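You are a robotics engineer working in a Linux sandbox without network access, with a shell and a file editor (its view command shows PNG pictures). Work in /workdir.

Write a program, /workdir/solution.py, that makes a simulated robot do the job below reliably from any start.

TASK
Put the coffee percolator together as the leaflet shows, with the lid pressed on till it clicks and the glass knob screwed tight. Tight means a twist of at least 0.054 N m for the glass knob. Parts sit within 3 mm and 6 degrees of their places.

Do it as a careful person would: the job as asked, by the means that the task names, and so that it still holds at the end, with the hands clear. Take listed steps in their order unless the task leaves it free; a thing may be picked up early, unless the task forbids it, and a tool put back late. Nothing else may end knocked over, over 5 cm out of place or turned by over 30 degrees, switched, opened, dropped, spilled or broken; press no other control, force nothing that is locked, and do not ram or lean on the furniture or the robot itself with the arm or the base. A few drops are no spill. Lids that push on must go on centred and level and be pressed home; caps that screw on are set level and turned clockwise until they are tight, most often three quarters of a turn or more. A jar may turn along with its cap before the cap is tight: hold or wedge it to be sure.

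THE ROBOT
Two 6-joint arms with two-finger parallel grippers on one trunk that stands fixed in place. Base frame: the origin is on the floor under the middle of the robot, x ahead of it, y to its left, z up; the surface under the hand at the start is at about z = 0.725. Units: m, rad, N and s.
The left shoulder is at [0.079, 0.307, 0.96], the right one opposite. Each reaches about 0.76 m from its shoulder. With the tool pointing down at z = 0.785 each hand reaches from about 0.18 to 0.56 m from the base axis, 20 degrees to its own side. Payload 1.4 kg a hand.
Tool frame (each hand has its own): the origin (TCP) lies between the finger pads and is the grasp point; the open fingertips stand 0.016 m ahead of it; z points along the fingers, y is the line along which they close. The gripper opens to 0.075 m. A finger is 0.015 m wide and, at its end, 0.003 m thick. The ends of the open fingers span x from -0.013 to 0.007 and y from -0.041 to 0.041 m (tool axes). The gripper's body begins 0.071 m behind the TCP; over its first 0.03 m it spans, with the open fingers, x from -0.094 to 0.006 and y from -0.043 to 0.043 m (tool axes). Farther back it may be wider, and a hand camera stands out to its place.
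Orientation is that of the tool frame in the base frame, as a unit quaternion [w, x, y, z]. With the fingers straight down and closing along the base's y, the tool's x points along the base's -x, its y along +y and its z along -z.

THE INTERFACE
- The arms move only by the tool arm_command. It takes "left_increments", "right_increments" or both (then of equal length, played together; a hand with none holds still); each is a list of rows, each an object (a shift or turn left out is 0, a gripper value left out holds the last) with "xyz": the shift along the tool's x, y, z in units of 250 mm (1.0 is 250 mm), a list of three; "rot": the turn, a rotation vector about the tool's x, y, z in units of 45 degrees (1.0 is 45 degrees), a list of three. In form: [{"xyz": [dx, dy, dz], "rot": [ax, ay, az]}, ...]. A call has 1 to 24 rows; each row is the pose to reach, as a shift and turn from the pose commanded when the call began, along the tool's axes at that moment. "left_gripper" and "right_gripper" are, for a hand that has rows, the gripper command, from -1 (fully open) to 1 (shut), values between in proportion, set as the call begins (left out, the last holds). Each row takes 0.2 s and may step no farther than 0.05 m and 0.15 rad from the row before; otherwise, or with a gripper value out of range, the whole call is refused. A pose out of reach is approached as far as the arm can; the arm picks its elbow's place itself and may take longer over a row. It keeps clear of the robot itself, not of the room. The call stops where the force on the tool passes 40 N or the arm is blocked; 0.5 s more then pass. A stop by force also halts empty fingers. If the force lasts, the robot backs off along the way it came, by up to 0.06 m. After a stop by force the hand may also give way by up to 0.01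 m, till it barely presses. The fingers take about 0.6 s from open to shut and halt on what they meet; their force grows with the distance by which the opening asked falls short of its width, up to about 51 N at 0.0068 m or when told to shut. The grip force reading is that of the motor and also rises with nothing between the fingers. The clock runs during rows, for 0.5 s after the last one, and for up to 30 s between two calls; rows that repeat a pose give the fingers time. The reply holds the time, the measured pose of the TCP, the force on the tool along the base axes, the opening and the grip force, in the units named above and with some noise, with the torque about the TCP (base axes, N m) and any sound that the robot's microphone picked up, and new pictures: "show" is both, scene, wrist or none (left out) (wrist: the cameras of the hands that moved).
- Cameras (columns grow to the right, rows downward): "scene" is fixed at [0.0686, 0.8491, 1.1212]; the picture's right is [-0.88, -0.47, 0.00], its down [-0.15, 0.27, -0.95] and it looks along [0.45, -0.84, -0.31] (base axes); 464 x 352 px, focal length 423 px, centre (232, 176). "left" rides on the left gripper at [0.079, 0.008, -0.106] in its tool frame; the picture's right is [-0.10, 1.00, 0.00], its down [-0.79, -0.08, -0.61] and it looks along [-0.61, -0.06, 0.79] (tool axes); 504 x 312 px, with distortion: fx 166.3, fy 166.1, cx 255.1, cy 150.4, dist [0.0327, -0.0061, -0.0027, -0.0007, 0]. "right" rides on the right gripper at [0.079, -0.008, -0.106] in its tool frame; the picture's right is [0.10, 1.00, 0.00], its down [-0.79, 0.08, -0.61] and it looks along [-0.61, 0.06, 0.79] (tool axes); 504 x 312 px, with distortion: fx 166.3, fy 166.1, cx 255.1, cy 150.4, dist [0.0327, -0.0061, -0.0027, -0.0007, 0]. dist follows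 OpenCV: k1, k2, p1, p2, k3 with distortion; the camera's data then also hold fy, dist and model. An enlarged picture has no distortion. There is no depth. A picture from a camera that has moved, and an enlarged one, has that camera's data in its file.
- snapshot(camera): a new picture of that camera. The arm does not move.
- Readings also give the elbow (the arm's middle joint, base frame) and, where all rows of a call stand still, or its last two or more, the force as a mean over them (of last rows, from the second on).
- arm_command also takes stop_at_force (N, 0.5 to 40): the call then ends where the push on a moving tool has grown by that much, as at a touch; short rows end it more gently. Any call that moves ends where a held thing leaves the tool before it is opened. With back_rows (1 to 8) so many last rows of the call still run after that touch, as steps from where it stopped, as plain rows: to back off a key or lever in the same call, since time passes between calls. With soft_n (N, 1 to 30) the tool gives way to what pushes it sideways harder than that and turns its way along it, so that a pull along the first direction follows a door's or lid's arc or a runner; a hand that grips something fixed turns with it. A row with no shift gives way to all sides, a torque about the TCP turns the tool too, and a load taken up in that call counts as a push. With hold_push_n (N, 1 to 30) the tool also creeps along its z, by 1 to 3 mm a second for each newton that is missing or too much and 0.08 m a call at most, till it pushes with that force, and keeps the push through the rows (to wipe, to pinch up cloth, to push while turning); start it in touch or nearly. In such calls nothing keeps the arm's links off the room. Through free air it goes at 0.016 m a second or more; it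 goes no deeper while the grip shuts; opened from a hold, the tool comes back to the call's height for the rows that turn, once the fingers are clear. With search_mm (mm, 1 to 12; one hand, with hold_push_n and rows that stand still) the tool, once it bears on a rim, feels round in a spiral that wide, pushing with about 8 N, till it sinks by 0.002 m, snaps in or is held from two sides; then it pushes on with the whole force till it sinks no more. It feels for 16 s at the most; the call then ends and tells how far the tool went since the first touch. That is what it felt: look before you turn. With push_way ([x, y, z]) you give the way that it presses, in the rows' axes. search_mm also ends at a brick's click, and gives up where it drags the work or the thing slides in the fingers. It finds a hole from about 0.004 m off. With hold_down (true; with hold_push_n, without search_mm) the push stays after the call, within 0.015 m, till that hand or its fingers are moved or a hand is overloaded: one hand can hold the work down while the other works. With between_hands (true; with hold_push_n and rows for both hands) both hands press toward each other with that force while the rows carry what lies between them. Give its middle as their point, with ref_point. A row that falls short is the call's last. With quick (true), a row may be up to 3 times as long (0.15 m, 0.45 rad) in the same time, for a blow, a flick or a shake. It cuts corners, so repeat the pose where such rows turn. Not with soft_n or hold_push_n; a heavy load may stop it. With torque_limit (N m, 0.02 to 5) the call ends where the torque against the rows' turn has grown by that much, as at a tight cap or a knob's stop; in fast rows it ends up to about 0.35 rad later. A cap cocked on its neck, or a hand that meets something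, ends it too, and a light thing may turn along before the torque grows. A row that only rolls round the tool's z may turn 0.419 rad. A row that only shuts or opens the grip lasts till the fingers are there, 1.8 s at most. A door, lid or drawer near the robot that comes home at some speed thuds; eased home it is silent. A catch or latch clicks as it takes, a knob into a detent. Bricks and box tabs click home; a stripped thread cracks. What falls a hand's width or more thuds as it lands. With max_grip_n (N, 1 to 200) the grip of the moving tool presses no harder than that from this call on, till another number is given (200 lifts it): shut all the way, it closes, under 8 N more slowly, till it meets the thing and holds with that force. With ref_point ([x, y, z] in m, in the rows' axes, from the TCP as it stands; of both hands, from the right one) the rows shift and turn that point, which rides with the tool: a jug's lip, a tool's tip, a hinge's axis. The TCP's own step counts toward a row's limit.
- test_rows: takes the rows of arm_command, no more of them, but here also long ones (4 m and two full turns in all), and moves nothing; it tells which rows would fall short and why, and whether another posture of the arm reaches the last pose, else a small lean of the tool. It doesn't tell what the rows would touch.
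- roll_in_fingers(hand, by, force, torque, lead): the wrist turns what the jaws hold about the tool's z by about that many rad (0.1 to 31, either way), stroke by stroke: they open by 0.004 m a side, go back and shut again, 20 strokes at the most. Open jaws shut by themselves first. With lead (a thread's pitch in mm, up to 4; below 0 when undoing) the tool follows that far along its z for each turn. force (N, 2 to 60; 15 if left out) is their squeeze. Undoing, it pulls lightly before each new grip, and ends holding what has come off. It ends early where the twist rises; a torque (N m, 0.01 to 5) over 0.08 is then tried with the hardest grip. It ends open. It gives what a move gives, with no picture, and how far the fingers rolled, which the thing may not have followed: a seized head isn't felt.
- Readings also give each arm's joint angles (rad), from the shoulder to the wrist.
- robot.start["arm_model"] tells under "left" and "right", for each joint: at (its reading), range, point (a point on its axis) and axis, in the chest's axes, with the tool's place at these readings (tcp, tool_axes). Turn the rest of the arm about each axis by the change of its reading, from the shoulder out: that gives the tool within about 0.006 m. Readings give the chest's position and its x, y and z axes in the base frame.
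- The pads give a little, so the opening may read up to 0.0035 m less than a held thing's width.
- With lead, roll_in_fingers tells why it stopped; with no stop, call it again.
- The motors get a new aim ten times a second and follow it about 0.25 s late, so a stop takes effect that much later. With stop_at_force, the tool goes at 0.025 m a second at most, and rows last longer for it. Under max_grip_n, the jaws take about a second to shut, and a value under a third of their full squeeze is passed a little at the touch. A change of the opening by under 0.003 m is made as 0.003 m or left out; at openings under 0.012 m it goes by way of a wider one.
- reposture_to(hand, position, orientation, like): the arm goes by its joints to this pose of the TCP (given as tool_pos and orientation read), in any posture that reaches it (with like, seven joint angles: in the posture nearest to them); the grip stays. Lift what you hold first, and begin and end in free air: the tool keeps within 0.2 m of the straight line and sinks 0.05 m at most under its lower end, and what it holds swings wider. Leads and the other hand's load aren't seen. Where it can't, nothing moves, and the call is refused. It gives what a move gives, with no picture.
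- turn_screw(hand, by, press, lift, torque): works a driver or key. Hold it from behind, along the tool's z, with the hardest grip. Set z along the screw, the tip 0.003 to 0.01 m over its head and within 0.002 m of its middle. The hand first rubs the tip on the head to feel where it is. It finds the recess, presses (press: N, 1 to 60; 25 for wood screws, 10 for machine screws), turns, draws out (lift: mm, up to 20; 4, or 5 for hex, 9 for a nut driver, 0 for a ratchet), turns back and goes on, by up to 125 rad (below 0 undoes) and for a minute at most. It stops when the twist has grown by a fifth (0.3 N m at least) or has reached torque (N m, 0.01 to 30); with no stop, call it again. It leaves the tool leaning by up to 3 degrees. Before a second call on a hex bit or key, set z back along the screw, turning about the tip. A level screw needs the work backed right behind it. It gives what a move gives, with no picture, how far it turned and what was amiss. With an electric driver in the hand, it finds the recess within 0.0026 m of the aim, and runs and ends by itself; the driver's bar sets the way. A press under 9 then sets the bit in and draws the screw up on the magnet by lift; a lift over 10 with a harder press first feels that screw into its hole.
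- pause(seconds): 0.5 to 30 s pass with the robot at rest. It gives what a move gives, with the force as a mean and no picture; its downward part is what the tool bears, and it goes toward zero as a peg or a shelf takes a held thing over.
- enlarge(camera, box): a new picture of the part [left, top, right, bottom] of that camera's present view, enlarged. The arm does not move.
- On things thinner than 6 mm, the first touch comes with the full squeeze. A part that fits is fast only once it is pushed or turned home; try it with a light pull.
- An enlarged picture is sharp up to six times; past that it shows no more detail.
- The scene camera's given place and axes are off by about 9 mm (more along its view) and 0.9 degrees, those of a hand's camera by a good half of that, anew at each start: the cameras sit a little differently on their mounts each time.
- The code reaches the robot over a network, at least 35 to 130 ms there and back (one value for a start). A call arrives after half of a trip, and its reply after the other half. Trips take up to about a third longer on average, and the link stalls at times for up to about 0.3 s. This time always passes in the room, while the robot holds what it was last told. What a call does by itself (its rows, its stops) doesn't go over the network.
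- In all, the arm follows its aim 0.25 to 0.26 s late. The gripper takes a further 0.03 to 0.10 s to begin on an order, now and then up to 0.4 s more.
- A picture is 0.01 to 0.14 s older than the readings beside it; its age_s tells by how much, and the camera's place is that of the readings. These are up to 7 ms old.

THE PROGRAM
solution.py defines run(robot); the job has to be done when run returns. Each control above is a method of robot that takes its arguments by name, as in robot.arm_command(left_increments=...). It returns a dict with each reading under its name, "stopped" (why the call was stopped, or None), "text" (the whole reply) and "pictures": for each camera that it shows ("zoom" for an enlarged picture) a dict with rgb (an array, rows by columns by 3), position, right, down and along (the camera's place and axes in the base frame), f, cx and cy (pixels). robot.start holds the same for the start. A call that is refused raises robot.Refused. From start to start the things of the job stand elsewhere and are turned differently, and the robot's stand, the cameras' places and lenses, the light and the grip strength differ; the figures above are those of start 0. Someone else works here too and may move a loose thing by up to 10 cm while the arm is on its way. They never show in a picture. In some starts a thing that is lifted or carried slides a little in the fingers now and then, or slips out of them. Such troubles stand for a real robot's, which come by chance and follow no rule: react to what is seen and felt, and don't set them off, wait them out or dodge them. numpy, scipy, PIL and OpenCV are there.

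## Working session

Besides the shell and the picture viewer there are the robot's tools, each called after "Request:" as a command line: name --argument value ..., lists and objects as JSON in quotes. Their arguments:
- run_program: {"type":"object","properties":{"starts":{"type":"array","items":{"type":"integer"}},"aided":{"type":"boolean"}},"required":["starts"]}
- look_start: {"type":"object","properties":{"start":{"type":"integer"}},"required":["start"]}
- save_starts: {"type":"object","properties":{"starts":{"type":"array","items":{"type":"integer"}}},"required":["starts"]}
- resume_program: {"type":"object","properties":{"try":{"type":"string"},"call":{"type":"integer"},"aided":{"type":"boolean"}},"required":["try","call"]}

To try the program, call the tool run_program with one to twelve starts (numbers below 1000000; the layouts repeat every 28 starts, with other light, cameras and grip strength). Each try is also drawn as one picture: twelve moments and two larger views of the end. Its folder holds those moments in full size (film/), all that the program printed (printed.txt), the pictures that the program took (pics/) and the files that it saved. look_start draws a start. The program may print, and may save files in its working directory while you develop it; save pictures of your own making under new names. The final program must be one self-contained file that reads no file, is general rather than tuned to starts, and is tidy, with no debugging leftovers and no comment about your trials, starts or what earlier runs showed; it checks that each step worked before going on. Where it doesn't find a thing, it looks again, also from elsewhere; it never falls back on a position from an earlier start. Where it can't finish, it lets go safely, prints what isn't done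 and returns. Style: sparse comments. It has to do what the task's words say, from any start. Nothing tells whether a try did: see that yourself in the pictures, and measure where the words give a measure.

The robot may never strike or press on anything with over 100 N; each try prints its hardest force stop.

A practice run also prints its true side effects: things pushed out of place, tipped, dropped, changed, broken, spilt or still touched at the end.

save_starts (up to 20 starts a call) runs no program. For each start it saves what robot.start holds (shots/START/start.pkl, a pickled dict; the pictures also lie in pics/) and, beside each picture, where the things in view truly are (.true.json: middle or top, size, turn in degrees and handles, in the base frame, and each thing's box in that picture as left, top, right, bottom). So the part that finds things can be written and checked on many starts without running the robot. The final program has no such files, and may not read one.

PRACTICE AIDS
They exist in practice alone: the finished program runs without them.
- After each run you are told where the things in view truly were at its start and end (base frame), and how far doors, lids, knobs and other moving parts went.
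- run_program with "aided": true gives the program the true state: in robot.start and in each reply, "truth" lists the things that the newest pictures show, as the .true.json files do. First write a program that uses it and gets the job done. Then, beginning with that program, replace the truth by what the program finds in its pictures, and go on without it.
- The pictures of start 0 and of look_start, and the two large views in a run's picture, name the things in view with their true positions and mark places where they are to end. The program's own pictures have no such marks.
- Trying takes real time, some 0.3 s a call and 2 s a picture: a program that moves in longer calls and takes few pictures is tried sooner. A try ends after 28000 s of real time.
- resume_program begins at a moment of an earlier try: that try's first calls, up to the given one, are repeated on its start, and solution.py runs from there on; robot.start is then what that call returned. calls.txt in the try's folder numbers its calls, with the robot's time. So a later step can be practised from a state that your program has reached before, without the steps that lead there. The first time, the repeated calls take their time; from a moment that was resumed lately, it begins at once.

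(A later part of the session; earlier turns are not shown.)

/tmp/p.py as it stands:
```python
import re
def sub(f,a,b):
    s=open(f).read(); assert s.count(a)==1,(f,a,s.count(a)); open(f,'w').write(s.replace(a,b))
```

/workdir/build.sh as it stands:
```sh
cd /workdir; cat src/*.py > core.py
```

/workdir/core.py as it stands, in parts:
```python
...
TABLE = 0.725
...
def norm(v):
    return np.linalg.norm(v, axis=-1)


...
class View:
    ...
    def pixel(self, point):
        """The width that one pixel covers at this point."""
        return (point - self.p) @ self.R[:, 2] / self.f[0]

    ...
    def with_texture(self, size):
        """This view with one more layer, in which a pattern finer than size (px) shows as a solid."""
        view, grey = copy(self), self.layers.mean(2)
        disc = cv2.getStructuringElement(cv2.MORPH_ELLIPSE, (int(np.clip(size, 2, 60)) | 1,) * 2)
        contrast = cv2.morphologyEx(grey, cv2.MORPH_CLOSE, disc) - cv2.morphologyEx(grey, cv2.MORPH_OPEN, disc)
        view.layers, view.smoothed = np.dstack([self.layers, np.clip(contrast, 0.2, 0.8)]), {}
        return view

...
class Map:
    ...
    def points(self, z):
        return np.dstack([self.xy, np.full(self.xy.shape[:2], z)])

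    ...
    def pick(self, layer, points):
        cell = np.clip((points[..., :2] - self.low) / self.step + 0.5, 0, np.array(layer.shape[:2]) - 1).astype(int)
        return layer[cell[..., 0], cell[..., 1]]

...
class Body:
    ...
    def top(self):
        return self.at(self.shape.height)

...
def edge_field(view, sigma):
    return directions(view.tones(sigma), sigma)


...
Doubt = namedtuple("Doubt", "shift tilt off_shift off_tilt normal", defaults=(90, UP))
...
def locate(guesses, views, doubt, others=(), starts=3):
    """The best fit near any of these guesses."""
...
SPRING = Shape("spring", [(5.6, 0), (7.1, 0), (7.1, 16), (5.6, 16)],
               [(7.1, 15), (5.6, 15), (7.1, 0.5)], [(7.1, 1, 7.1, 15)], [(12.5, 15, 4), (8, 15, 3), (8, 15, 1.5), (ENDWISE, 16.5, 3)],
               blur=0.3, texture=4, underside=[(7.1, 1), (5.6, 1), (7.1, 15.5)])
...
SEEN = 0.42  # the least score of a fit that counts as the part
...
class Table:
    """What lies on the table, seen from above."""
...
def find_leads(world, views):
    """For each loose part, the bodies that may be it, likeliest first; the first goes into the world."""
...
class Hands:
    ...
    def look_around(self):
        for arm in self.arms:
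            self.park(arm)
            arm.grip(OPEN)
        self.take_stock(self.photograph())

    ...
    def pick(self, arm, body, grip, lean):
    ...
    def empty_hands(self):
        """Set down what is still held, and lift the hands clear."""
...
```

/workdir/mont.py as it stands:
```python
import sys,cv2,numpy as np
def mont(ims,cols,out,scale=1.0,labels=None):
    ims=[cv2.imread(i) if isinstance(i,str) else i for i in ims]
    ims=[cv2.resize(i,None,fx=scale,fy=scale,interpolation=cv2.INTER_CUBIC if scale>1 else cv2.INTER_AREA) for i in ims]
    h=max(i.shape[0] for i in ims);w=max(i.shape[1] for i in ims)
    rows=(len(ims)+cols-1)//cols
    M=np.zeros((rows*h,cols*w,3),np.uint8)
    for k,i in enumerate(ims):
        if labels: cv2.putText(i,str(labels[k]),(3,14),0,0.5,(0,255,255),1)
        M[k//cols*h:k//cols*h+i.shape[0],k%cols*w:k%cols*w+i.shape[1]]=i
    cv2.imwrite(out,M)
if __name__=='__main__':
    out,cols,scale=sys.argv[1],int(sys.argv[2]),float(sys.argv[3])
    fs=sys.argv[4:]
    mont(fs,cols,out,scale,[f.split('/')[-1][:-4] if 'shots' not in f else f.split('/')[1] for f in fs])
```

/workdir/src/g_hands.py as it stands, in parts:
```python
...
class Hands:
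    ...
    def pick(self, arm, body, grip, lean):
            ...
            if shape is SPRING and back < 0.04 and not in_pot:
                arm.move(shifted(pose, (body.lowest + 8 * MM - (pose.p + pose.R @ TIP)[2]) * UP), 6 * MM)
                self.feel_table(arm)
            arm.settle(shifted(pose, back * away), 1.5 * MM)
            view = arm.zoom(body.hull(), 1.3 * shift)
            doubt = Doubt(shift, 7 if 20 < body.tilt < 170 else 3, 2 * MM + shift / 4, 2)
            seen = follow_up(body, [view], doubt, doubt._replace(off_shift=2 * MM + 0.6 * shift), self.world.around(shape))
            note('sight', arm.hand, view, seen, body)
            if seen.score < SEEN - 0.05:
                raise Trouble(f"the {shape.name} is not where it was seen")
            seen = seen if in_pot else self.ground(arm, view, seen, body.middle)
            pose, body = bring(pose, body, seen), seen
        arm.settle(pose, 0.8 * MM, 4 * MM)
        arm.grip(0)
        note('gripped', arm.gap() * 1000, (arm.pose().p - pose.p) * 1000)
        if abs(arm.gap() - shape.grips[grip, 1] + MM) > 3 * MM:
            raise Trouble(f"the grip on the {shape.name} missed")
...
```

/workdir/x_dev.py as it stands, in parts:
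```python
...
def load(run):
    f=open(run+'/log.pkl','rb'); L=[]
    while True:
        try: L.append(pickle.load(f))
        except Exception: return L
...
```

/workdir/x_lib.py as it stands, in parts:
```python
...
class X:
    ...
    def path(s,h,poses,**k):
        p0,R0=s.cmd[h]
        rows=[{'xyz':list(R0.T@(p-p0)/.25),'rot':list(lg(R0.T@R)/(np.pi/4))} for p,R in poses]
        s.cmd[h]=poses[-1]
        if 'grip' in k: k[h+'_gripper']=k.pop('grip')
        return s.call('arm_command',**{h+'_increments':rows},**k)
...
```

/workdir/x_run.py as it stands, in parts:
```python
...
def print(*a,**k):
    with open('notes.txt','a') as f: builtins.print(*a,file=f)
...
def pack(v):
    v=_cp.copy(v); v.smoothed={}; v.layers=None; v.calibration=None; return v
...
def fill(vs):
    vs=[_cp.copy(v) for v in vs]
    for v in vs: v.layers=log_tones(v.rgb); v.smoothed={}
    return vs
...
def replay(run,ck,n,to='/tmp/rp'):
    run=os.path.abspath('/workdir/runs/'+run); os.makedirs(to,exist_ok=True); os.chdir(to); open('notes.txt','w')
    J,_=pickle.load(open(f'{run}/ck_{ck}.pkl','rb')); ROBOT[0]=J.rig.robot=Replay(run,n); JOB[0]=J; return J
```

```bash
cd /workdir; cat x_l1.py x_l2.py x_l3.py; cat x_dev.py x_show.py; ls /tmp/sv_* /tmp/ly_* | tr '\n' ' '; df -h /tmp /workdir | cat
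```

```text
from x_run import *
import sys
def survey(run):
    f=f'/tmp/sv_{run}.pkl'
    if os.path.exists(f): return
    os.makedirs('/tmp/rp',exist_ok=True); os.chdir('/tmp/rp')
    R=Replay('/workdir/runs/'+run,0); ROBOT[0]=R
    for t in R.start.get('truth') or []: R.truth[t['name']]=t
    J=Job(R); JOB[0]=J; got=[]
    J.take_stock=lambda views: got.append(views)
    core.note=lambda *a:None
    J.calibrate()
    pickle.dump(([pack(v) for v in got[0]],R.truth),open(f,'wb'))
if __name__=='__main__':
    for run in sys.argv[1:]:
        try: survey(run)
        except BaseException as e: builtins.print(run,repr(e)[:80])
from x_run import *
import sys,glob
P=builtins.print
core.note=lambda *a:None
for f in sys.argv[1:]:
    o=f.replace('sv_','ly_')
    if os.path.exists(o): continue
    V,T=pickle.load(open(f,'rb')); V=fill(V); W=World(); W.table=Table(V); keep=[]
    sp=core.spots
    def spy(*a):
        r=sp(*a); keep.append(r); return r
    core.spots=spy; L=find_leads(W,V); core.spots=sp
    pickle.dump((W,L,keep[0],T),open(o,'wb'))
from x_run import *
import glob
P=builtins.print
for f in sorted(glob.glob('/tmp/ly_*')):
    W,L,(clutter,stem,knob,spring),T=pickle.load(open(f,'rb')); M=W.table.map; pts=M.points(TABLE)
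    s=f[8:-4].replace('_start',':')+' '
    for n in ('spring','knob'):
        if NAMES[n] not in T: s+=n+' ? '; continue
        c=np.array(T[NAMES[n]]['centre']); near=norm((pts-c)[...,:2])<.03
        rank=[k for k,b in enumerate(L[SH[n]]) if norm((b.p-c)[:2])<.035]
        s+='| %s t%-3d K %3.0f S %3.0f rank %s '%(n,T[NAMES[n]]['tilt'],knob[near].max()*1e3,spring[near].max()*1e3,rank[:1])
    free=W.table.top&(W.table.off_beakers>.02)&(W.table.among_boards>-.12)
    for n in NAMES:
        if NAMES[n] in T: free&=norm((pts-T[NAMES[n]]['centre'])[...,:2])>SH[n].radius+.025
    s+='| rest K %3.0f S %3.0f'%(knob[free].max()*1e3,spring[free].max()*1e3)
    s+=' wrong '+' '.join(n for n in ('stem','basket','disc','plate','lid') if NAMES[n] in T and norm((L[SH[n]][0].middle-T[NAMES[n]]['centre'])[:2])>.04)
    P(s)
import sys,pickle,time,signal; sys.path.insert(0,'/workdir')
import numpy as np
np.set_printoptions(precision=4,suppress=True,linewidth=200)
class Rec:
    """wraps the robot, logs all calls to log.pkl (appending)"""
    def __init__(s,robot,limit=900):
        def boom(*a): raise KeyboardInterrupt('WATCHDOG')
        signal.signal(signal.SIGALRM,boom); signal.setitimer(signal.ITIMER_REAL,limit,5)
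        s.r=robot; s.start=robot.start; s.Refused=robot.Refused; s.f=open('log.pkl','wb'); s.n=0; s.truth={}; s.tag=''
        s.put('start',{},robot.start)
    def put(s,n,k,r):
        for t in r.get('truth') or []: s.truth[t['name']]=t
        pickle.dump((n,k,dict(r),s.tag),s.f); s.f.flush()
    def __getattr__(s,n):
        def f(**k):
            r=getattr(s.r,n)(**k); s.n+=1; s.put(n,k,r); return r
        return f
def load(run):
    f=open(run+'/log.pkl','rb'); L=[]
    while True:
        try: L.append(pickle.load(f))
        except Exception: return L
NAMES={'pot':'percolator pot','stem':'pump stem','spring':'basket spring','basket':'grounds basket','disc':'filter disc','plate':'spreader plate','lid':'percolator lid','knob':'glass knob'}
from x_dev import *
import sys
def show(run,a,b):
  L=load(run)
  for i in range(a,min(b,len(L))):
    n,k,r,t=L[i]; h='left' if 'left_increments' in k else 'right'
    if n=='arm_command': print(i,h,len(k[h+'_increments']),np.round(np.array(k[h+'_increments'][-1].get('xyz',[0]*3))*250,1),r.get(h+'_tool_pos'),r.get(h+'_ft_force'),r.get(h+'_finger_gap'),r.get(h+'_joint angles'),(r.get('stopped') or '')[:90],r.get('heard') or '')
if __name__=='__main__': show('runs/'+sys.argv[1],int(sys.argv[2]),int(sys.argv[3]))
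/tmp/ly_024_start0.pkl /tmp/ly_024_start11.pkl /tmp/ly_024_start2.pkl /tmp/ly_024_start3.pkl /tmp/ly_024_start8.pkl /tmp/ly_024_start9.pkl /tmp/ly_027_start28.pkl /tmp/ly_027_start29.pkl /tmp/ly_027_start32.pkl /tmp/ly_027_start34.pkl /tmp/ly_027_start35.pkl /tmp/ly_027_start38.pkl /tmp/ly_027_start39.pkl /tmp/ly_027_start40.pkl /tmp/sv_022_start2.pkl /tmp/sv_022_start5.pkl /tmp/sv_022_start8.pkl /tmp/sv_022_start9.pkl /tmp/sv_023_start0.pkl /tmp/sv_023_start1.pkl /tmp/sv_023_start11.pkl /tmp/sv_023_start12.pkl /tmp/sv_023_start3.pkl /tmp/sv_023_start4.pkl /tmp/sv_023_start6.pkl /tmp/sv_024_start0.pkl /tmp/sv_024_start11.pkl /tmp/sv_024_start2.pkl /tmp/sv_024_start3.pkl /tmp/sv_024_start8.pkl /tmp/sv_024_start9.pkl /tmp/sv_025_start0.pkl /tmp/sv_025_start11.pkl /tmp/sv_025_start2.pkl /tmp/sv_025_start28.pkl /tmp/sv_025_start3.pkl /tmp/sv_025_start31.pkl /tmp/sv_027_start28.pkl /tmp/sv_027_start29.pkl /tmp/sv_027_start32.pkl /tmp/sv_027_start34.pkl /tmp/sv_027_start35.pkl /tmp/sv_027_start38.pkl /tmp/sv_027_start39.pkl /tmp/sv_027_start40.pkl Filesystem      Size  Used Avail Use% Mounted on
/dev/vda        252G   17G   65G  20% /
/dev/vda        252G   17G   65G  20% /
```

```bash
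cd /workdir; cat src/b_view.py | head -120; python3 x_show.py 029_start38 85 88
```

```text
# ---------------------------------------------------------------- pictures

def camera_pose(picture):
    u, _, v = np.linalg.svd(np.stack([picture[k] for k in ("right", "down", "along")], 1))
    return Pose(np.array(picture["position"], float), u @ v)


def log_tones(rgb):
    return np.log(rgb.astype(np.float32) + 20)


class View:
    """A hand camera's picture, placed by the arm's calibration."""

    def __init__(self, picture, calibration, gap):
        self.rgb, self.calibration, self.gap = picture["rgb"], calibration, gap
        self.f = np.array([picture["f"], picture.get("fy", picture["f"])])
        self.centre = np.array([picture["cx"], picture["cy"]]) - 0.5
        self.dist = picture.get("dist")
        self.size = np.array(self.rgb.shape[1::-1])
        self.read = compose(camera_pose(picture), invert(calibration.given_mount))
        self.layers, self.smoothed = log_tones(self.rgb), {}
        self.other_hand = None
        self.place()

    def place(self):
        self.tool = self.calibration.true(self.read)
        self.p, self.R = compose(self.tool, self.calibration.mount())

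    def project(self, points):
        c = (points - self.p) @ self.R
        xy = np.clip(c[..., :2] / np.maximum(c[..., 2:], 1e-4), -2.2, 2.2)
        if self.dist is not None:
            k1, k2, p1, p2, _ = self.dist
            x, y = xy[..., 0], xy[..., 1]
            r = x * x + y * y
            g = 1 + k1 * r + k2 * r * r
            xy = np.stack([x * g + 2 * p1 * x * y + p2 * (r + 2 * x * x),
                           y * g + p1 * (r + 2 * y * y) + 2 * p2 * x * y], -1)
        return xy * self.f + self.centre

    def contains(self, uv, margin=2):
        return ((uv >= margin) & (uv < self.size - 1 - margin)).all(-1)

    def pixel(self, point):
        """The width that one pixel covers at this point."""
        return (point - self.p) @ self.R[:, 2] / self.f[0]

    def tones(self, sigma):
        sigma = round(sigma, 1)
        if sigma not in self.smoothed:
            self.smoothed = dict(list(self.smoothed.items())[-4:])
            self.smoothed[sigma] = cv2.GaussianBlur(self.layers, (0, 0), sigma)
        return self.smoothed[sigma]

    def with_texture(self, size):
        """This view with one more layer, in which a pattern finer than size (px) shows as a solid."""
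        view, grey = copy(self), self.layers.mean(2)
        disc = cv2.getStructuringElement(cv2.MORPH_ELLIPSE, (int(np.clip(size, 2, 60)) | 1,) * 2)
        contrast = cv2.morphologyEx(grey, cv2.MORPH_CLOSE, disc) - cv2.morphologyEx(grey, cv2.MORPH_OPEN, disc)
        view.layers, view.smoothed = np.dstack([self.layers, np.clip(contrast, 0.2, 0.8)]), {}
        return view

    def unblocked(self):
        """A mask of the pixels that the hand does not cover."""
        mask = np.full(self.rgb.shape[:2], 255, np.uint8)
        for piece in hand_pieces(self.gap):
            uv = self.project(self.tool.p + piece @ self.tool.R.T)
            cv2.fillConvexPoly(mask, cv2.convexHull(uv.astype(np.int32)), 0)
        return cv2.erode(mask, np.ones((9, 9), np.uint8), borderValue=0)


def sample(image, uv, mode=cv2.INTER_LINEAR):
    uv = uv.astype(np.float32)
    return cv2.remap(image, uv[..., 0], uv[..., 1], mode)


# Sections through a finger: place along the tool's z, far edge, near edge, thickness.
FINGER = MM * np.array([[16, -8, 6, 3], [-14, -37, 6, 8], [-40, -62, 7, 17], [-60, -96, 7, 23], [-71, -96, 7, 23]])


def hand_pieces(gap):
    """The fingers and the gripper's body as convex pieces in the tool frame."""
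    pieces = [np.array([[x, side * (gap / 2 + y), z] for z, far, near, thick in FINGER[k:k + 2]
                        for x in (far, near) for y in (0, thick)])
              for side in (-1, 1) for k in range(len(FINGER) - 1)]
    return pieces + [np.array([[x, y, z] for x in (-0.094, 0.008) for y in (-0.05, 0.05) for z in (-0.068, -0.13)])]


class Map:
    """A level grid onto which pictures are laid."""

    def __init__(self, low, high, step):
        self.low, self.step = np.array(low), step
        self.xy = np.stack(np.meshgrid(*(np.arange(a, b, step) for a, b in zip(low, high)), indexing="ij"), -1)

    def points(self, z):
        return np.dstack([self.xy, np.full(self.xy.shape[:2], z)])

    def lay(self, view, z):
        uv = view.project(self.points(z))
        return sample(view.rgb, uv, cv2.INTER_CUBIC), sample(view.unblocked(), uv, cv2.INTER_NEAREST) > 0

    def mosaic(self, views):
        """The median of the views' tones at the height of the boards, and where there is any."""
        layers = []
        for view in views:
            rgb, seen = self.lay(view, BOARD)
            seen &= norm(self.points(BOARD) - view.p) < 0.55
            layers.append(np.where(seen[..., None], log_tones(rgb), np.inf))
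        layers = np.sort(layers, 0)
        count = np.isfinite(layers).sum(0, keepdims=True)
        tones = sum(np.take_along_axis(layers, np.maximum(k, 0), 0)[0] for k in ((count - 1) // 2, count // 2)) / 2
        return np.where(count[0] > 0, tones, 3).astype(np.float32), count[0, ..., 0] > 0

    def pick(self, layer, points):
        cell = np.clip((points[..., :2] - self.low) / self.step + 0.5, 0, np.array(layer.shape[:2]) - 1).astype(int)
        return layer[cell[..., 0], cell[..., 1]]
85 left 1 [-0.2 -0.2 -0.1] [0.5014, 0.1486, 0.8686] [0.4, -0.1, -1.5] 0.0078 [0.351, 0.621, 0.0, 1.459, 0.675, 1.646, 0.063]  
86 left 1 [0.2 0.3 0.2] [0.5014, 0.1488, 0.8686] [-0.9, -0.2, -1.8] 0.0078 [0.351, 0.621, 0.0, 1.459, 0.675, 1.646, 0.061]  
87 left 1 [0.2 0.2 0.2] [0.5014, 0.1483, 0.8679] [-1.4, 1.1, -0.1] 0.0078 [0.353, 0.623, 0.0, 1.459, 0.674, 1.646, 0.061]  
```

```bash
cd /workdir; export OMP_NUM_THREADS=1; python3 x_show.py runs/../029_start38 254 272 2>/dev/null || python3 x_show.py 029_start38 254 272; python3 - <<'E'
from x_dev import *
L=load('runs/029_start38')
for i in range(245,276):
    t={x['name']:x for x in L[i][2].get('truth') or []}
    if t: print(i,[(n[:8],t[n]['centre']) for n in ('percolator pot','filter disc') if n in t])
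E
python3 mont.py /tmp/m.jpg 3 0.8 runs/029_start38/ov/085a* runs/029_start38/ov/086a* runs/029_start38/ov/087a*
```

```text
254 left 6 [0 0 0] [0.3501, 0.1339, 0.819] [0.1, -0.8, -1.5] 0.0749 [0.553, 0.164, 0.0, 2.409, 0.016, 1.637, 0.0]  
256 left 3 [26.1  6.3 13.9] [0.3413, 0.1467, 0.7939] [-1.6, 0.5, 1.1] 0.0749 [0.529, 0.281, 0.0, 2.33, 0.136, 1.644, 0.061]  
257 left 6 [0 0 0] [0.3416, 0.1464, 0.7933] [-0.8, 0.3, 0.5] 0.039 [0.531, 0.288, 0.0, 2.323, 0.143, 1.646, 0.061]  
258 left 1 [ 0.5  0.6 -0.6] [0.3412, 0.1478, 0.7932] [-0.1, -1.4, -0.9] 0.039 [0.527, 0.286, 0.0, 2.327, 0.143, 1.646, 0.059]  
260 left 4 [-36.6   0.8  36.7] [0.3826, 0.1305, 0.7726] [-4.9, 1.2, 1.8] 0.039 [0.494, 0.476, 0.0, 2.145, 0.134, 1.606, 0.045]  
261 left 1 [-3.1 -0.4  0.4] [0.3823, 0.1297, 0.7725] [-1.9, -0.1, 1.4] 0.039 [0.489, 0.48, 0.0, 2.136, 0.147, 1.59, 0.042]  
262 left 1 [-3.1  0.5  0.3] [0.3846, 0.129, 0.7731] [-0.1, -2.1, 0.8] 0.039 [0.489, 0.482, 0.0, 2.133, 0.141, 1.59, 0.04]  
264 left 7 [-2.5 -0.1 24.5] [0.397, 0.124, 0.7532] [-3.8, 1.3, 2.5] 0.039 [0.511, 0.572, 0.0, 2.094, 0.08, 1.649, 0.04]  
265 left 1 [ 2.3 -0.9  1. ] [0.3975, 0.1232, 0.7508] [-4.6, 1.5, 1.9] 0.039 [0.511, 0.583, 0.0, 2.089, 0.077, 1.649, 0.042]  
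266 left 1 [ 2.1 -0.3 -1.5] [0.3977, 0.1227, 0.7504] [-0.8, 0.4, -0.2] 0.039 [0.511, 0.581, 0.0, 2.096, 0.065, 1.644, 0.04]  
267 left 1 [ 2.3  0.1 -2. ] [0.3957, 0.1243, 0.7515] [1.6, -1.6, -0.3] 0.039 [0.511, 0.571, 0.0, 2.107, 0.063, 1.646, 0.042]  
268 left 6 [0 0 0] [0.3956, 0.1242, 0.7514] [0.8, -0.6, -1.2] 0.0226 [0.511, 0.572, 0.0, 2.107, 0.063, 1.646, 0.042]  
269 left 5 [-10.5   2.1 -38.6] [0.3902, 0.1267, 0.7912] [0.0, 0.0, -1.7] 0.0226 [0.511, 0.442, 0.0, 2.105, 0.195, 1.646, 0.042]  
271 left 11 [-131.9   76.2  -85.3] [0.4998, 0.1522, 0.9275] [-2.9, 2.1, -1.2] 0.0226 [0.337, 0.552, 0.0, 1.335, 0.855, 1.557, -0.197]  
245 [('percolat', [0.501, 0.158, 0.792]), ('filter d', [0.343, 0.145, 0.775])]
246 [('percolat', [0.501, 0.158, 0.792]), ('filter d', [0.346, 0.147, 0.744])]
247 [('percolat', [0.501, 0.158, 0.792]), ('filter d', [0.347, 0.149, 0.731])]
248 [('percolat', [0.501, 0.158, 0.792]), ('filter d', [0.348, 0.149, 0.731])]
249 [('percolat', [0.501, 0.158, 0.792]), ('filter d', [0.348, 0.149, 0.731])]
250 [('percolat', [0.501, 0.158, 0.792]), ('filter d', [0.348, 0.149, 0.73])]
251 [('percolat', [0.501, 0.158, 0.792]), ('filter d', [0.348, 0.149, 0.73])]
252 [('percolat', [0.501, 0.158, 0.792]), ('filter d', [0.348, 0.149, 0.73])]
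253 [('percolat', [0.501, 0.158, 0.792]), ('filter d', [0.348, 0.149, 0.73])]
254 [('percolat', [0.501, 0.158, 0.792]), ('filter d', [0.348, 0.149, 0.73])]
255 [('percolat', [0.501, 0.158, 0.792]), ('filter d', [0.348, 0.149, 0.73])]
256 [('percolat', [0.501, 0.158, 0.792]), ('filter d', [0.392, 0.13, 0.73])]
257 [('percolat', [0.501, 0.158, 0.792]), ('filter d', [0.397, 0.127, 0.73])]
258 [('percolat', [0.501, 0.158, 0.792]), ('filter d', [0.397, 0.127, 0.73])]
259 [('percolat', [0.501, 0.158, 0.792]), ('filter d', [0.397, 0.127, 0.73])]
260 [('percolat', [0.507, 0.157, 0.792]), ('filter d', [0.397, 0.127, 0.73])]
261 [('percolat', [0.508, 0.156, 0.792]), ('filter d', [0.397, 0.127, 0.73])]
262 [('percolat', [0.51, 0.156, 0.792]), ('filter d', [0.397, 0.127, 0.73])]
263 [('percolat', [0.51, 0.156, 0.792]), ('filter d', [0.397, 0.127, 0.73])]
264 [('percolat', [0.519, 0.154, 0.792]), ('filter d', [0.397, 0.127, 0.73])]
265 [('percolat', [0.52, 0.154, 0.792]), ('filter d', [0.397, 0.127, 0.73])]
266 [('percolat', [0.52, 0.154, 0.792]), ('filter d', [0.397, 0.127, 0.73])]
267 [('percolat', [0.52, 0.154, 0.792]), ('filter d', [0.397, 0.127, 0.73])]
268 [('percolat', [0.52, 0.154, 0.792]), ('filter d', [0.398, 0.129, 0.731])]
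269 [('percolat', [0.52, 0.154, 0.792]), ('filter d', [0.393, 0.132, 0.77])]
270 [('percolat', [0.52, 0.154, 0.792]), ('filter d', [0.393, 0.132, 0.77])]
271 [('percolat', [0.52, 0.154, 0.792]), ('filter d', [0.503, 0.156, 0.906])]
272 [('percolat', [0.52, 0.154, 0.792]), ('filter d', [0.503, 0.156, 0.906])]
273 [('percolat', [0.52, 0.154, 0.792]), ('filter d', [0.503, 0.156, 0.906])]
274 [('percolat', [0.52, 0.154, 0.792]), ('filter d', [0.503, 0.156, 0.906])]
275 [('percolat', [0.52, 0.154, 0.792]), ('filter d', [0.503, 0.156, 0.906])]
```

View /tmp/m.jpg

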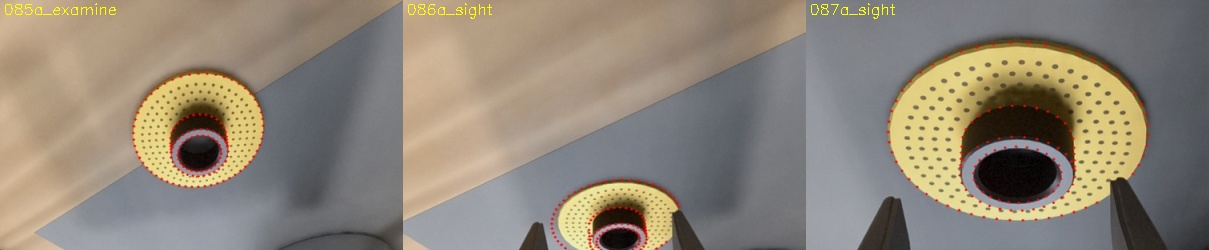

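```bash
cd /workdir; export OMP_NUM_THREADS=1; python3 - <<'E'
import re,glob,numpy as np
D=[]
for f in glob.glob('runs/02[479]_*/notes.txt'):
    prev=None
    for l in open(f):
        m=re.search(r'#(\d+) sight (\w+) (\w+) sc ([\d.]+) d \[(.*?)\]',l)
        if m:
            d=np.array(m[5].split(),float); D.append((np.hypot(*d[:2]),f[5:16],m[1],m[2],m[3],m[4],d,prev=='sight'))
            prev='sight'
        elif 'plan' in l: prev=None
D.sort(key=lambda x:-x[0]); print(len(D))
for d in D[:22]: print(*d)
E
(timeout 500 python3 x_l1.py 029_start38 029_start34 029_start41 029_start33 029_start30 & timeout 500 python3 x_l1.py 029_start31 029_start36 029_start37 029_start67 029_start57; wait)
```

```text
504
43.774079087971685 029_start38 86 left disc 0.68 [43.6  3.9  8.6] False
29.71363323459452 029_start37 47 left basket 0.12 [-17.1  24.3  -2.9] False
29.106184909740406 024_start9/ 133 left lid 0.20 [  0.6 -29.1   2.2] False
27.43082208028042 024_start3/ 29 right spring 0.20 [22.7 15.4 -0. ] False
22.361797781037197 027_start40 153 right knob 0.22 [-20.6   8.7  -4.6] False
17.67766952966369 024_start11 208 left knob 0.41 [-15.5  -8.5  -4.9] False
15.9 024_start2/ 177 left knob 0.34 [  0.  -15.9  -0.3] False
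15.216109883935513 024_start2/ 200 left knob 0.33 [ 11.2 -10.3  -5.1] False
14.270599146496968 024_start2/ 169 left knob 0.34 [ -2.2 -14.1  -1. ] False
13.435773144854746 024_start2/ 185 left knob 0.33 [ 9.4 -9.6 -5.4] False
12.619429464123963 024_start11 225 left knob 0.53 [ -0.7 -12.6 -10.4] False
12.509596316428441 029_start36 190 left knob 0.69 [  6.8  10.5 -12.7] False
12.29186723000212 027_start34 153 left spring 0.72 [ 9.5 -7.8 -8.2] False
11.535163631262455 029_start36 8 left stem 0.93 [11.5 -0.9 -7.4] False
10.912378292562991 027_start40 42 left spring 0.81 [ 8.2 -7.2  1.4] False
10.900458705944443 024_start0/ 24 left spring 0.80 [-10.9   0.1  -3.4] False
10.86830253535482 024_start11 235 left knob 0.56 [ -2.4 -10.6  -9.4] False
10.748953437428222 024_start9/ 158 left knob 0.57 [-2.3 10.5 -1.8] False
10.638138934982942 029_start34 71 left spring 0.09 [ -0.9 -10.6  -0.9] False
10.623088063270492 029_start31 154 left knob 0.68 [ 9.8 -4.1  0.2] False
10.2 024_start11 192 left knob 0.59 [-10.2  -0.   -9. ] False
10.057832768544126 024_start11 199 left knob 0.54 [-3.  -9.6 -9.7] False
```

```bash
cd /workdir; export OMP_NUM_THREADS=1; python3 - <<'E'
import sys; sys.path.insert(0,'/tmp')
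from p import sub
sub('src/g_hands.py',"if seen.score < SEEN - 0.05:","if seen.score < SEEN - 0.05 or norm((seen.middle - body.middle)[:2]) > 0.02:")
E
./build.sh; (timeout 550 python3 x_l2.py /tmp/sv_029_start3[0-4].pkl /tmp/sv_029_start41.pkl & timeout 550 python3 x_l2.py /tmp/sv_029_start3[6-8].pkl /tmp/sv_029_start[56]7.pkl; wait); timeout 100 python3 x_l3.py
```

```text
024:0 | spring t0   K 116 S 145 rank [0] | knob t180 K 347 S 138 rank [0] | rest K  24 S  19 wrong 
024:11 | spring t90  K  27 S  29 rank [0] | knob t0   K  70 S  48 rank [0] | rest K  25 S  16 wrong 
024:2 | spring t0   K  16 S  74 rank [0] | knob t0   K 132 S  84 rank [0] | rest K  18 S  24 wrong 
024:3 | spring t0   K   0 S  65 rank [0] | knob t180 K  98 S  63 rank [0] | rest K  14 S  25 wrong 
024:8 | spring t0   K   6 S  48 rank [0] | knob t0   K  86 S  86 rank [0] | rest K   8 S  13 wrong 
024:9 | spring t0   K  75 S 125 rank [0] | knob t0   K 183 S  97 rank [0] | rest K  14 S  20 wrong 
027:28 | spring t0   K 135 S 155 rank [0] | knob t180 K 328 S 170 rank [0] | rest K  26 S  11 wrong 
027:29 | spring t0   K  93 S 100 rank [0] | knob t0   K 206 S  83 rank [0] | rest K  60 S  16 wrong 
027:32 | spring t0   K 159 S 182 rank [0] | knob t0   K 257 S  36 rank [0] | rest K  64 S  17 wrong 
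027:34 | spring t90  K   0 S  28 rank [0] | knob t0   K  50 S  28 rank [0] | rest K   5 S   6 wrong 
027:35 | spring t0   K  35 S  78 rank [0] | knob t0   K 256 S 118 rank [0] | rest K  26 S  14 wrong 
027:38 | spring t0   K 140 S 175 rank [0] | knob t0   K  55 S  38 rank [0] | rest K  34 S  16 wrong 
027:39 | spring t90  K  10 S  50 rank [0] | knob t0   K 149 S  83 rank [0] | rest K  20 S  12 wrong 
027:40 | spring t0   K 119 S 164 rank [0] | knob t0   K 182 S  95 rank [0] | rest K 131 S  26 wrong 
029:30 | spring t0   K  20 S  72 rank [0] | knob t0   K  60 S  51 rank [0] | rest K  20 S  21 wrong 
029:31 | spring t0   K   0 S  71 rank [0] | knob t180 K  87 S  49 rank [0] | rest K  10 S  10 wrong 
029:33 | spring t0   K  14 S  71 rank [0] | knob t0   K 226 S  74 rank [0] | rest K  12 S  18 wrong 
029:34 | spring t90  K   0 S  19 rank [2] | knob t0   K  46 S  26 rank [0] | rest K   6 S   7 wrong 
029:36 | spring t0   K   8 S  26 rank [3] | knob t0   K  79 S  55 rank [0] | rest K   6 S  21 wrong stem
029:37 | spring t0   K 111 S 159 rank [0] | knob t0   K 163 S 118 rank [0] | rest K  23 S  28 wrong 
029:38 | spring t0   K 138 S 167 rank [0] | knob t0   K  54 S  34 rank [0] | rest K  22 S  17 wrong 
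029:41 | spring t0   K 147 S 181 rank [0] | knob t0   K  59 S  47 rank [0] | rest K  16 S  17 wrong 
029:57 | spring t0   K  90 S  63 rank [0] | knob t0   K 243 S  70 rank [0] | rest K  65 S  19 wrong 
029:67 | spring t90  K   8 S  57 rank [0] | knob t0   K 146 S  73 rank [0] | rest K  11 S   7 wrong 
```

```bash
cd /workdir; export OMP_NUM_THREADS=1; cat > x_l4.py <<'E'
from x_run import *
import sys,glob
P=builtins.print
core.note=lambda *a:None
for run in sys.argv[1:]:
  for ck in sorted(glob.glob(f'/workdir/runs/{run}/ck_T*.pkl')):
    name=os.path.basename(ck)[3:-4]; n=int(name[1:]); o=f'/tmp/lt_{run}_{name}.pkl'
    if os.path.exists(o): continue
    try:
        J=replay(run,name,n); got=[]; J.take_stock=lambda v:got.append(v)
        J.empty_hands(); J.look_around()
        L=J.rig.robot.L; T={}
        for e in L[:J.rig.robot.n+1]:
            for t in e[2].get('truth') or []: T[t['name']]=t
        pickle.dump(([pack(v) for v in got[0]],T,J.world),open(o,'wb')); P(o)
    except BaseException as e: P(run,name,repr(e)[:80])
E
timeout 550 python3 x_l4.py 029_start34 029_start36 029_start37 029_start67 027_start38
```

```text
/tmp/lt_029_start34_T108.pkl
/tmp/lt_029_start34_T151.pkl
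/tmp/lt_029_start34_T208.pkl
/tmp/lt_029_start34_T252.pkl
/tmp/lt_029_start34_T313.pkl
029_start34 T404 KeyboardInterrupt((411, 'arm_command'))
/tmp/lt_029_start36_T147.pkl
/tmp/lt_029_start36_T185.pkl
/tmp/lt_029_start36_T240.pkl
/tmp/lt_029_start36_T298.pkl
/tmp/lt_029_start36_T52.pkl
/tmp/lt_029_start37_T178.pkl
/tmp/lt_029_start67_T180.pkl
/tmp/lt_027_start38_T112.pkl
/tmp/lt_027_start38_T156.pkl
/tmp/lt_027_start38_T206.pkl
/tmp/lt_027_start38_T264.pkl
/tmp/lt_027_start38_T322.pkl
027_start38 T365 KeyboardInterrupt((372, 'arm_command'))
```

```bash
cd /workdir; export OMP_NUM_THREADS=1; cat > x_l5.py <<'E'
from x_run import *
import sys,glob
P=builtins.print
core.note=lambda *a:None
rows=[]
for f in sys.argv[1:]:
    V,T,W=pickle.load(open(f,'rb')); V=fill(V); W.table=Table(V); keep=[]
    lk=core.likelihoods
    def spy(*a):
        r=lk(*a); keep.append(r); return r
    core.likelihoods=spy; L=find_leads(W,V); core.likelihoods=lk
    S=keep[0][SPRING]; M=W.table.map; pts=M.points(TABLE); c=np.array(T[NAMES['spring']]['centre'])
    near=norm((pts-c)[...,:2])<.03
    P(f[8:-4],c,'t',T[NAMES['spring']]['tilt'],'S %.0f'%(S[near].max()*1e3),[(b.p[:2].round(3).tolist(),int(M.pick(S,b.p)*1e3)) for b in L[SPRING]])
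    im=np.clip((np.exp(W.table.tones)-20),0,255); im=(255*(im/255)**.7*(.4+.6*W.table.top[...,None])).astype(np.uint8)
    s=np.clip(S*255/.06,0,255).astype(np.uint8); s=np.dstack([s]*3)
    uv=lambda p:tuple(((p[:2]-M.low)/M.step).astype(int)[::-1].tolist())
    for a in (im,s):
        cv2.circle(a,uv(c),14,(0,255,0),1)
        for b in L[SPRING]: cv2.circle(a,uv(b.p),8,(255,0,0),1)
    rows.append(np.hstack([im[:330][::-1,::-1,::-1],s[:330][::-1,::-1,::-1]]))
cv2.imwrite('/tmp/m.jpg',np.vstack(rows))
E
timeout 550 python3 x_l5.py /tmp/lt_029_start34_T108.pkl /tmp/lt_029_start34_T252.pkl /tmp/lt_029_start36_T147.pkl /tmp/lt_029_start36_T240.pkl
```

```text
029_start34_T108 [ 0.334 -0.112  0.732] t 90 S 26 [([0.55, -0.56], 35), ([0.65, -0.178], 18), ([0.582, 0.316], 34), ([0.286, -0.262], 31), ([0.34, -0.108], 26)]
029_start34_T252 [ 0.334 -0.112  0.732] t 90 S 18 [([0.818, 0.18], 36), ([0.65, -0.178], 13), ([0.56, -0.538], 27), ([0.43, 0.41], 25), ([0.686, -0.522], 22)]
029_start36_T147 [ 0.593 -0.266  0.741] t 0 S 34 [([0.768, -0.524], 43), ([0.34, -0.204], 64), ([0.594, -0.25], 33), ([0.74, -0.024], 33), ([0.76, 0.06], 33)]
029_start36_T240 [ 0.593 -0.266  0.741] t 0 S 38 [([0.294, 0.302], 44), ([0.342, -0.2], 61), ([0.27, 0.172], 44), ([0.762, 0.038], 43), ([0.594, -0.25], 38)]
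```

View /tmp/m.jpg

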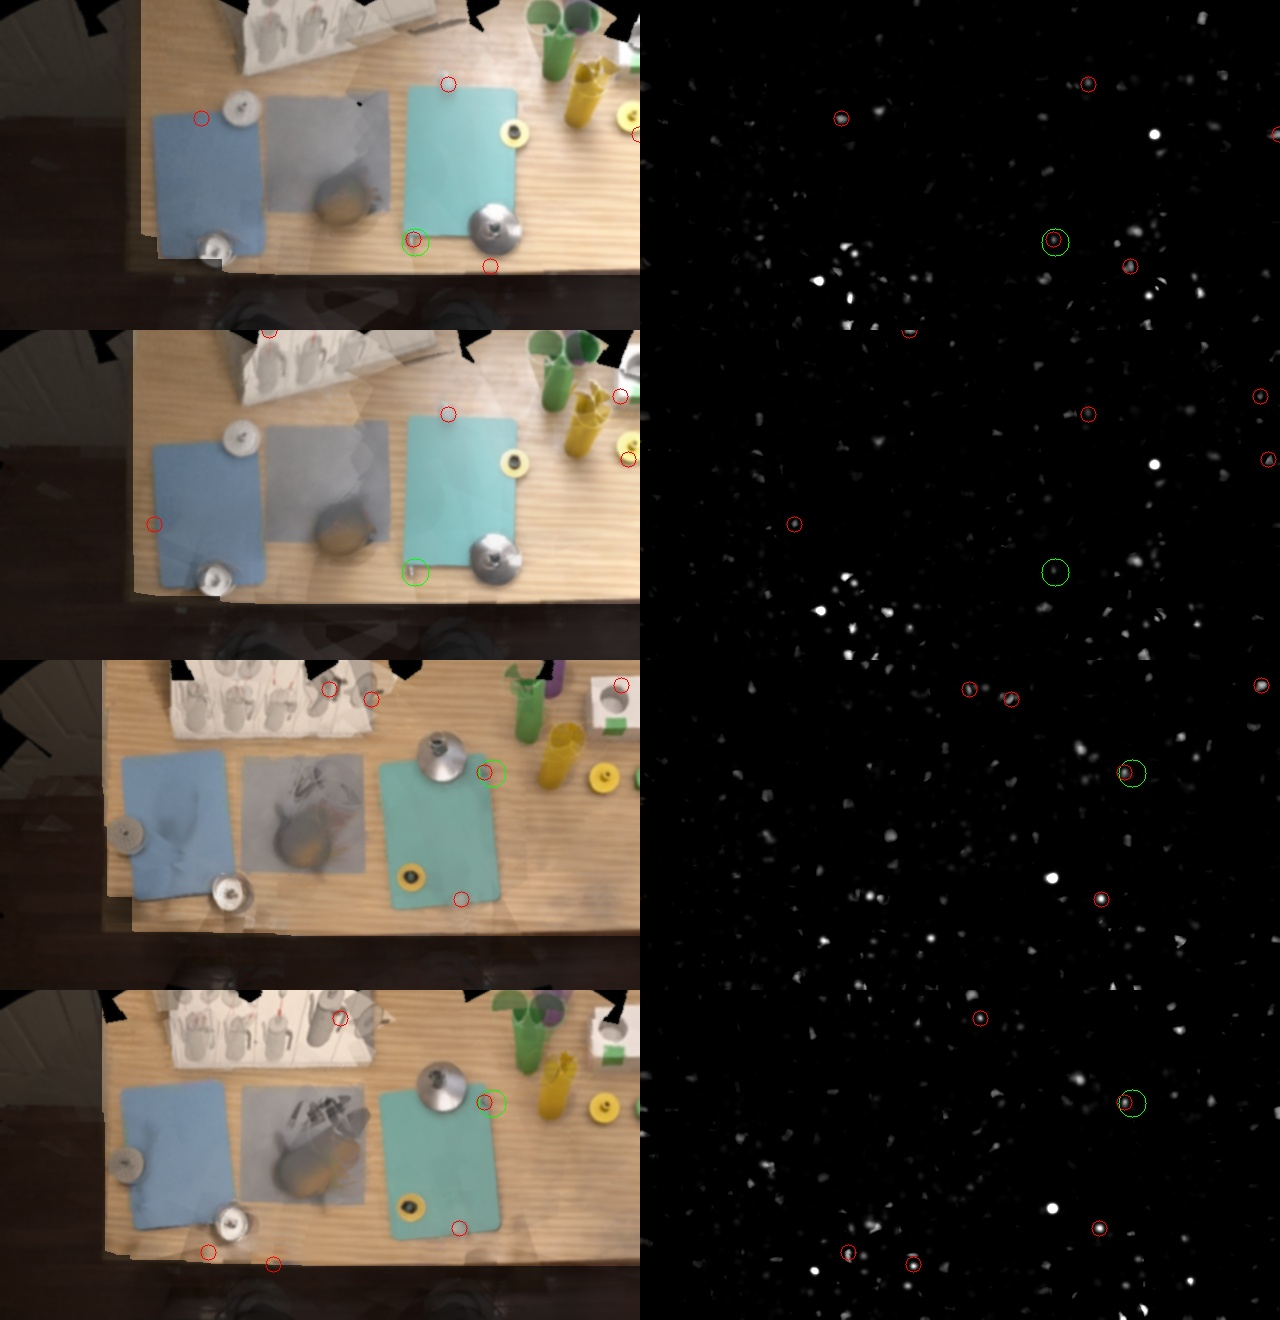

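```bash
cd /workdir; export OMP_NUM_THREADS=1; cat x_g1.py x_g6.py; python3 - <<'E'
from x_run import *
import glob
P=builtins.print
R=[]
for f in sorted(glob.glob('/tmp/ly_*')):
    W,L,(clutter,stem,knob,spring),T=pickle.load(open(f,'rb')); M=W.table.map
    R+=[(round(float(M.pick(W.table.among_boards,np.array(T[NAMES[n]]['centre']))),3),n,f[8:-4],T[NAMES[n]]['centre'][:2]) for n in NAMES if NAMES[n] in T]
R.sort(); [P(r) for r in R[:14]]
E
```

```text
from x_run import *
import glob
P=builtins.print
out=[]
for f in sorted(glob.glob('runs/02[2-7]*/views.pkl')):
    try: V=views_of(f)
    except Exception as e: P(f,e); continue
    for e in V:
        if e[5].shape is SPRING and e[2] in('examine','sight','held','seated'): out.append((f.split('/')[1],)+e)
pickle.dump(out,open('/tmp/springs.pkl','wb')); P(len(out),{t:sum(e[3]==t for e in out) for t in('examine','sight','held','seated')},sorted({e[0] for e in out}))
from x_run import *
P=builtins.print
S=pickle.load(open('/tmp/springs.pkl','rb'))
R={}
for run,N,call,tag,hand,vs,b,g,others,T,h in S:
    vs=fill(vs); d=norm((b.middle-T['centre'])[:2])*1000
    ok=d<40 and min(abs(b.tilt-T['tilt']),abs(180-b.tilt-T['tilt']))<25
    k='right' if ok else 'turned' if d<40 else 'false'
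    R.setdefault((tag,k),[]).append((coil_likeness(b,vs[0]),b.score,run[-2:],N))
for k in sorted(R):
    a=sorted(R[k],reverse=k[1]!='right'); P(k,len(a),' '.join('%.2f/%.2f(%s#%d)'%x for x in a[:7]))
(-0.126, 'stem', '027_start32', [0.775, 0.482])
(-0.122, 'stem', '027_start29', [0.781, 0.305])
(-0.12, 'stem', '029_start57', [0.781, 0.305])
(-0.115, 'stem', '027_start40', [0.725, 0.359])
(-0.054, 'knob', '024_start0', [0.452, -0.366])
(-0.048, 'knob', '027_start28', [0.452, -0.366])
(-0.021, 'plate', '029_start31', [0.37, 0.469])
(-0.02, 'plate', '027_start35', [0.517, 0.405])
(-0.018, 'plate', '024_start3', [0.37, 0.469])
(-0.014, 'plate', '024_start8', [0.463, 0.472])
(-0.01, 'plate', '029_start36', [0.463, 0.472])
(-0.009, 'disc', '024_start3', [0.35, -0.276])
(-0.009, 'spring', '029_start36', [0.593, -0.266])
(-0.008, 'knob', '027_start38', [0.586, -0.168])
```

```bash
cd /workdir; export OMP_NUM_THREADS=1; grep -h -E "examine .* stem .*tilt (9|10)[0-9]" runs/02[3-9]*/notes.txt | sed -E 's/ +/ /g; s/^\[[0-9]+ [0-9]+s\] //; s/ d \[.*\] da [0-9.]+//' | tr '\n' ';' | cut -c1-2500; echo; grep -h -E "examine .* knob" runs/02[79]*/notes.txt | sed -E 's/.* sc ([0-9.]+).*/\1/' | sort | tr '\n' ' '; python3 mont.py /tmp/m.jpg 3 0.8 runs/029_start36/ov/002a* runs/029_start36/ov/003a* runs/029_start36/ov/004a* runs/029_start34/ov/071a* runs/029_start34/ov/070a* runs/029_start36/ov/039a*
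```

```text
#2 examine left stem sc 0.79 tilt 96.6 [0.31 0.79];#3 examine left stem sc 0.78 tilt 96.7 [0.35 0.78];#8 examine left stem sc 0.76 tilt 99.4 [0.36 0.76];#9 examine left stem sc 0.58 tilt 100.2 [0.25 0.58];#2 examine left stem sc 0.77 tilt 97.5 [0.34 0.77];#3 examine left stem sc 0.81 tilt 97.2 [0.38 0.81];#8 examine left stem sc 0.85 tilt 98.8 [0.18 0.85];#9 examine left stem sc 0.89 tilt 98.1 [0.17 0.89];#2 examine left stem sc 0.63 tilt 97.6 [0.2 0.63];#3 examine left stem sc 0.78 tilt 99.2 [0.2 0.78];#8 examine left stem sc 0.80 tilt 97.6 [0.23 0.8 ];#9 examine left stem sc 0.75 tilt 98.8 [0.21 0.75];#2 examine left stem sc 0.79 tilt 98.6 [0.22 0.79];#3 examine left stem sc 0.79 tilt 96.8 [0.22 0.79];#8 examine left stem sc 0.88 tilt 100.3 [0.34 0.88];#9 examine left stem sc 0.88 tilt 100.3 [0.23 0.84];#2 examine left stem sc 0.67 tilt 97.6 [0.24 0.67];#3 examine left stem sc 0.67 tilt 97.6 [0.23 0.56];#8 examine left stem sc 0.81 tilt 98.3 [0.24 0.81];#9 examine left stem sc 0.81 tilt 98.3 [0.18 0.77];#2 examine left stem sc 0.84 tilt 96.8 [0.34 0.84];#3 examine left stem sc 0.84 tilt 96.8 [0.16 0.84];#8 examine left stem sc 0.68 tilt 99.4 [0.22 0.68];#9 examine left stem sc 0.92 tilt 97.4 [0.21 0.92];#2 examine left stem sc 0.55 tilt 98.3 [0.28 0.55];#3 examine left stem sc 0.55 tilt 98.3 [0.25 0.41];#2 examine left stem sc 0.75 tilt 98.4 [0.17 0.75];#3 examine left stem sc 0.79 tilt 97.0 [0.23 0.79];#8 examine left stem sc 0.81 tilt 100.1 [0.35 0.81];#9 examine left stem sc 0.81 tilt 100.1 [0.2 0.64];

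0.52 0.55 0.56 0.57 0.58 0.58 0.58 0.59 0.59 0.59 0.59 0.59 0.60 0.60 0.60 0.60 0.60 0.61 0.61 0.62 0.62 0.63 0.63 0.63 0.64 0.64 0.64 0.64 0.64 0.64 0.64 0.64 0.65 0.65 0.65 0.65 0.65 0.65 0.65 0.65 0.65 0.66 0.66 0.66 0.66 0.66 0.67 0.67 0.67 0.67 0.67 0.67 0.68 0.68 0.68 0.68 0.68 0.69 0.70 0.70 0.70 0.70 
```

View /tmp/m.jpg

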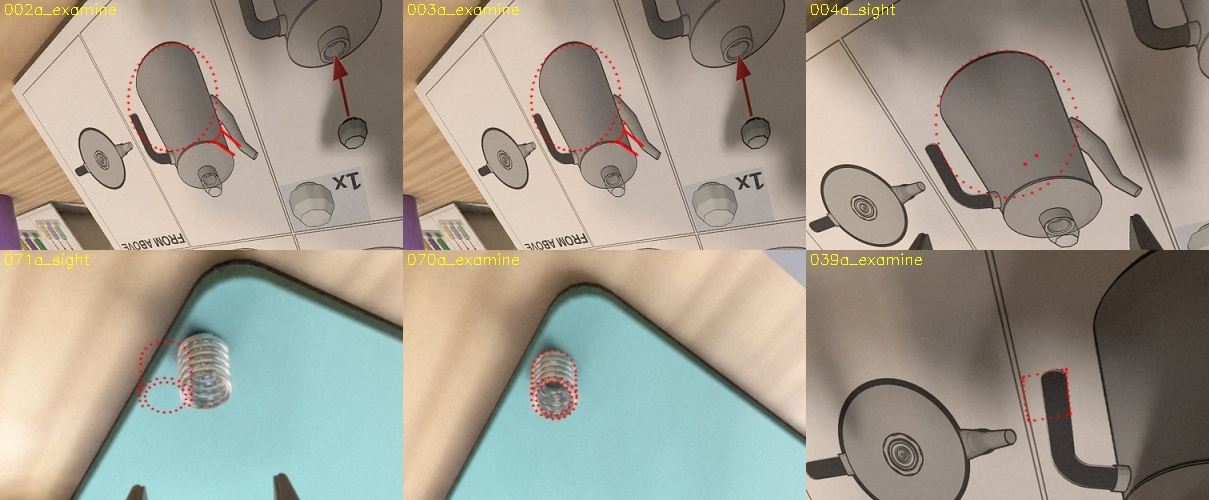

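```bash
cd /workdir; export OMP_NUM_THREADS=1; sed -i 's/02\[2-7\]/02[2-9]/' x_g1.py; timeout 300 python3 x_g1.py; cat > x_g7.py <<'E'
from x_run import *
P=builtins.print
S=pickle.load(open('/tmp/springs.pkl','rb'))
e=[e for e in S if e[0]=='029_start34' and e[1]==71][0]
run,N,call,tag,hand,vs,b,g,others,T,h=e; vs=fill(vs)
for st in (3,5,8,12,20):
    t=time.time(); r=locate([g],vs,Doubt(.018,3,.0065,2),others,st); P(st,r.score,(r.middle-g.middle)*1000,r.tilt,time.time()-t)
v=vs[0]; P(v.pixel(g.middle)*1000, v.rgb.shape)
w=v.with_texture(SPRING.texture/v.pixel(g.middle))
f=edge_field(w,np.clip(.6*.00225/v.pixel(g.middle),1,12))
cv2.imwrite('/tmp/m.jpg',np.hstack([v.rgb[...,::-1],np.dstack([w.layers[...,3]*300]*3),np.dstack([norm(f)*255]*3)]))
E
timeout 200 python3 x_g7.py
```

```text
374 {'examine': 146, 'sight': 65, 'held': 139, 'seated': 24} ['027_start28', '027_start29', '027_start32', '027_start34', '027_start35', '027_start38', '027_start39', '027_start40', '029_start30', '029_start31', '029_start33', '029_start34', '029_start36', '029_start37', '029_start38', '029_start41', '029_start57', '029_start67']
3 0.08639703051389253 [-9.217  -5.2715 -0.8557] 0.46746922838319843 0.24541831016540527
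5 0.09606034852472832 [-8.5389 27.6617  0.5089] 2.2345569325348533 0.3495767116546631
8 0.787925204887247 [-0.3564  0.8762 -1.4026] 1.0359302878084713 0.5142884254455566
12 0.787925204887247 [-0.3564  0.8762 -1.4026] 1.0359302878084713 0.7715487480163574
20 0.787925204887247 [-0.3564  0.8762 -1.4026] 1.0359302878084713 1.1542201042175293
0.22158008148860833 (313, 504, 3)[ WARN:0@3.495] global loadsave.cpp:1063 imwrite_ Unsupported depth image for selected encoder is fallbacked to CV_8U.
```

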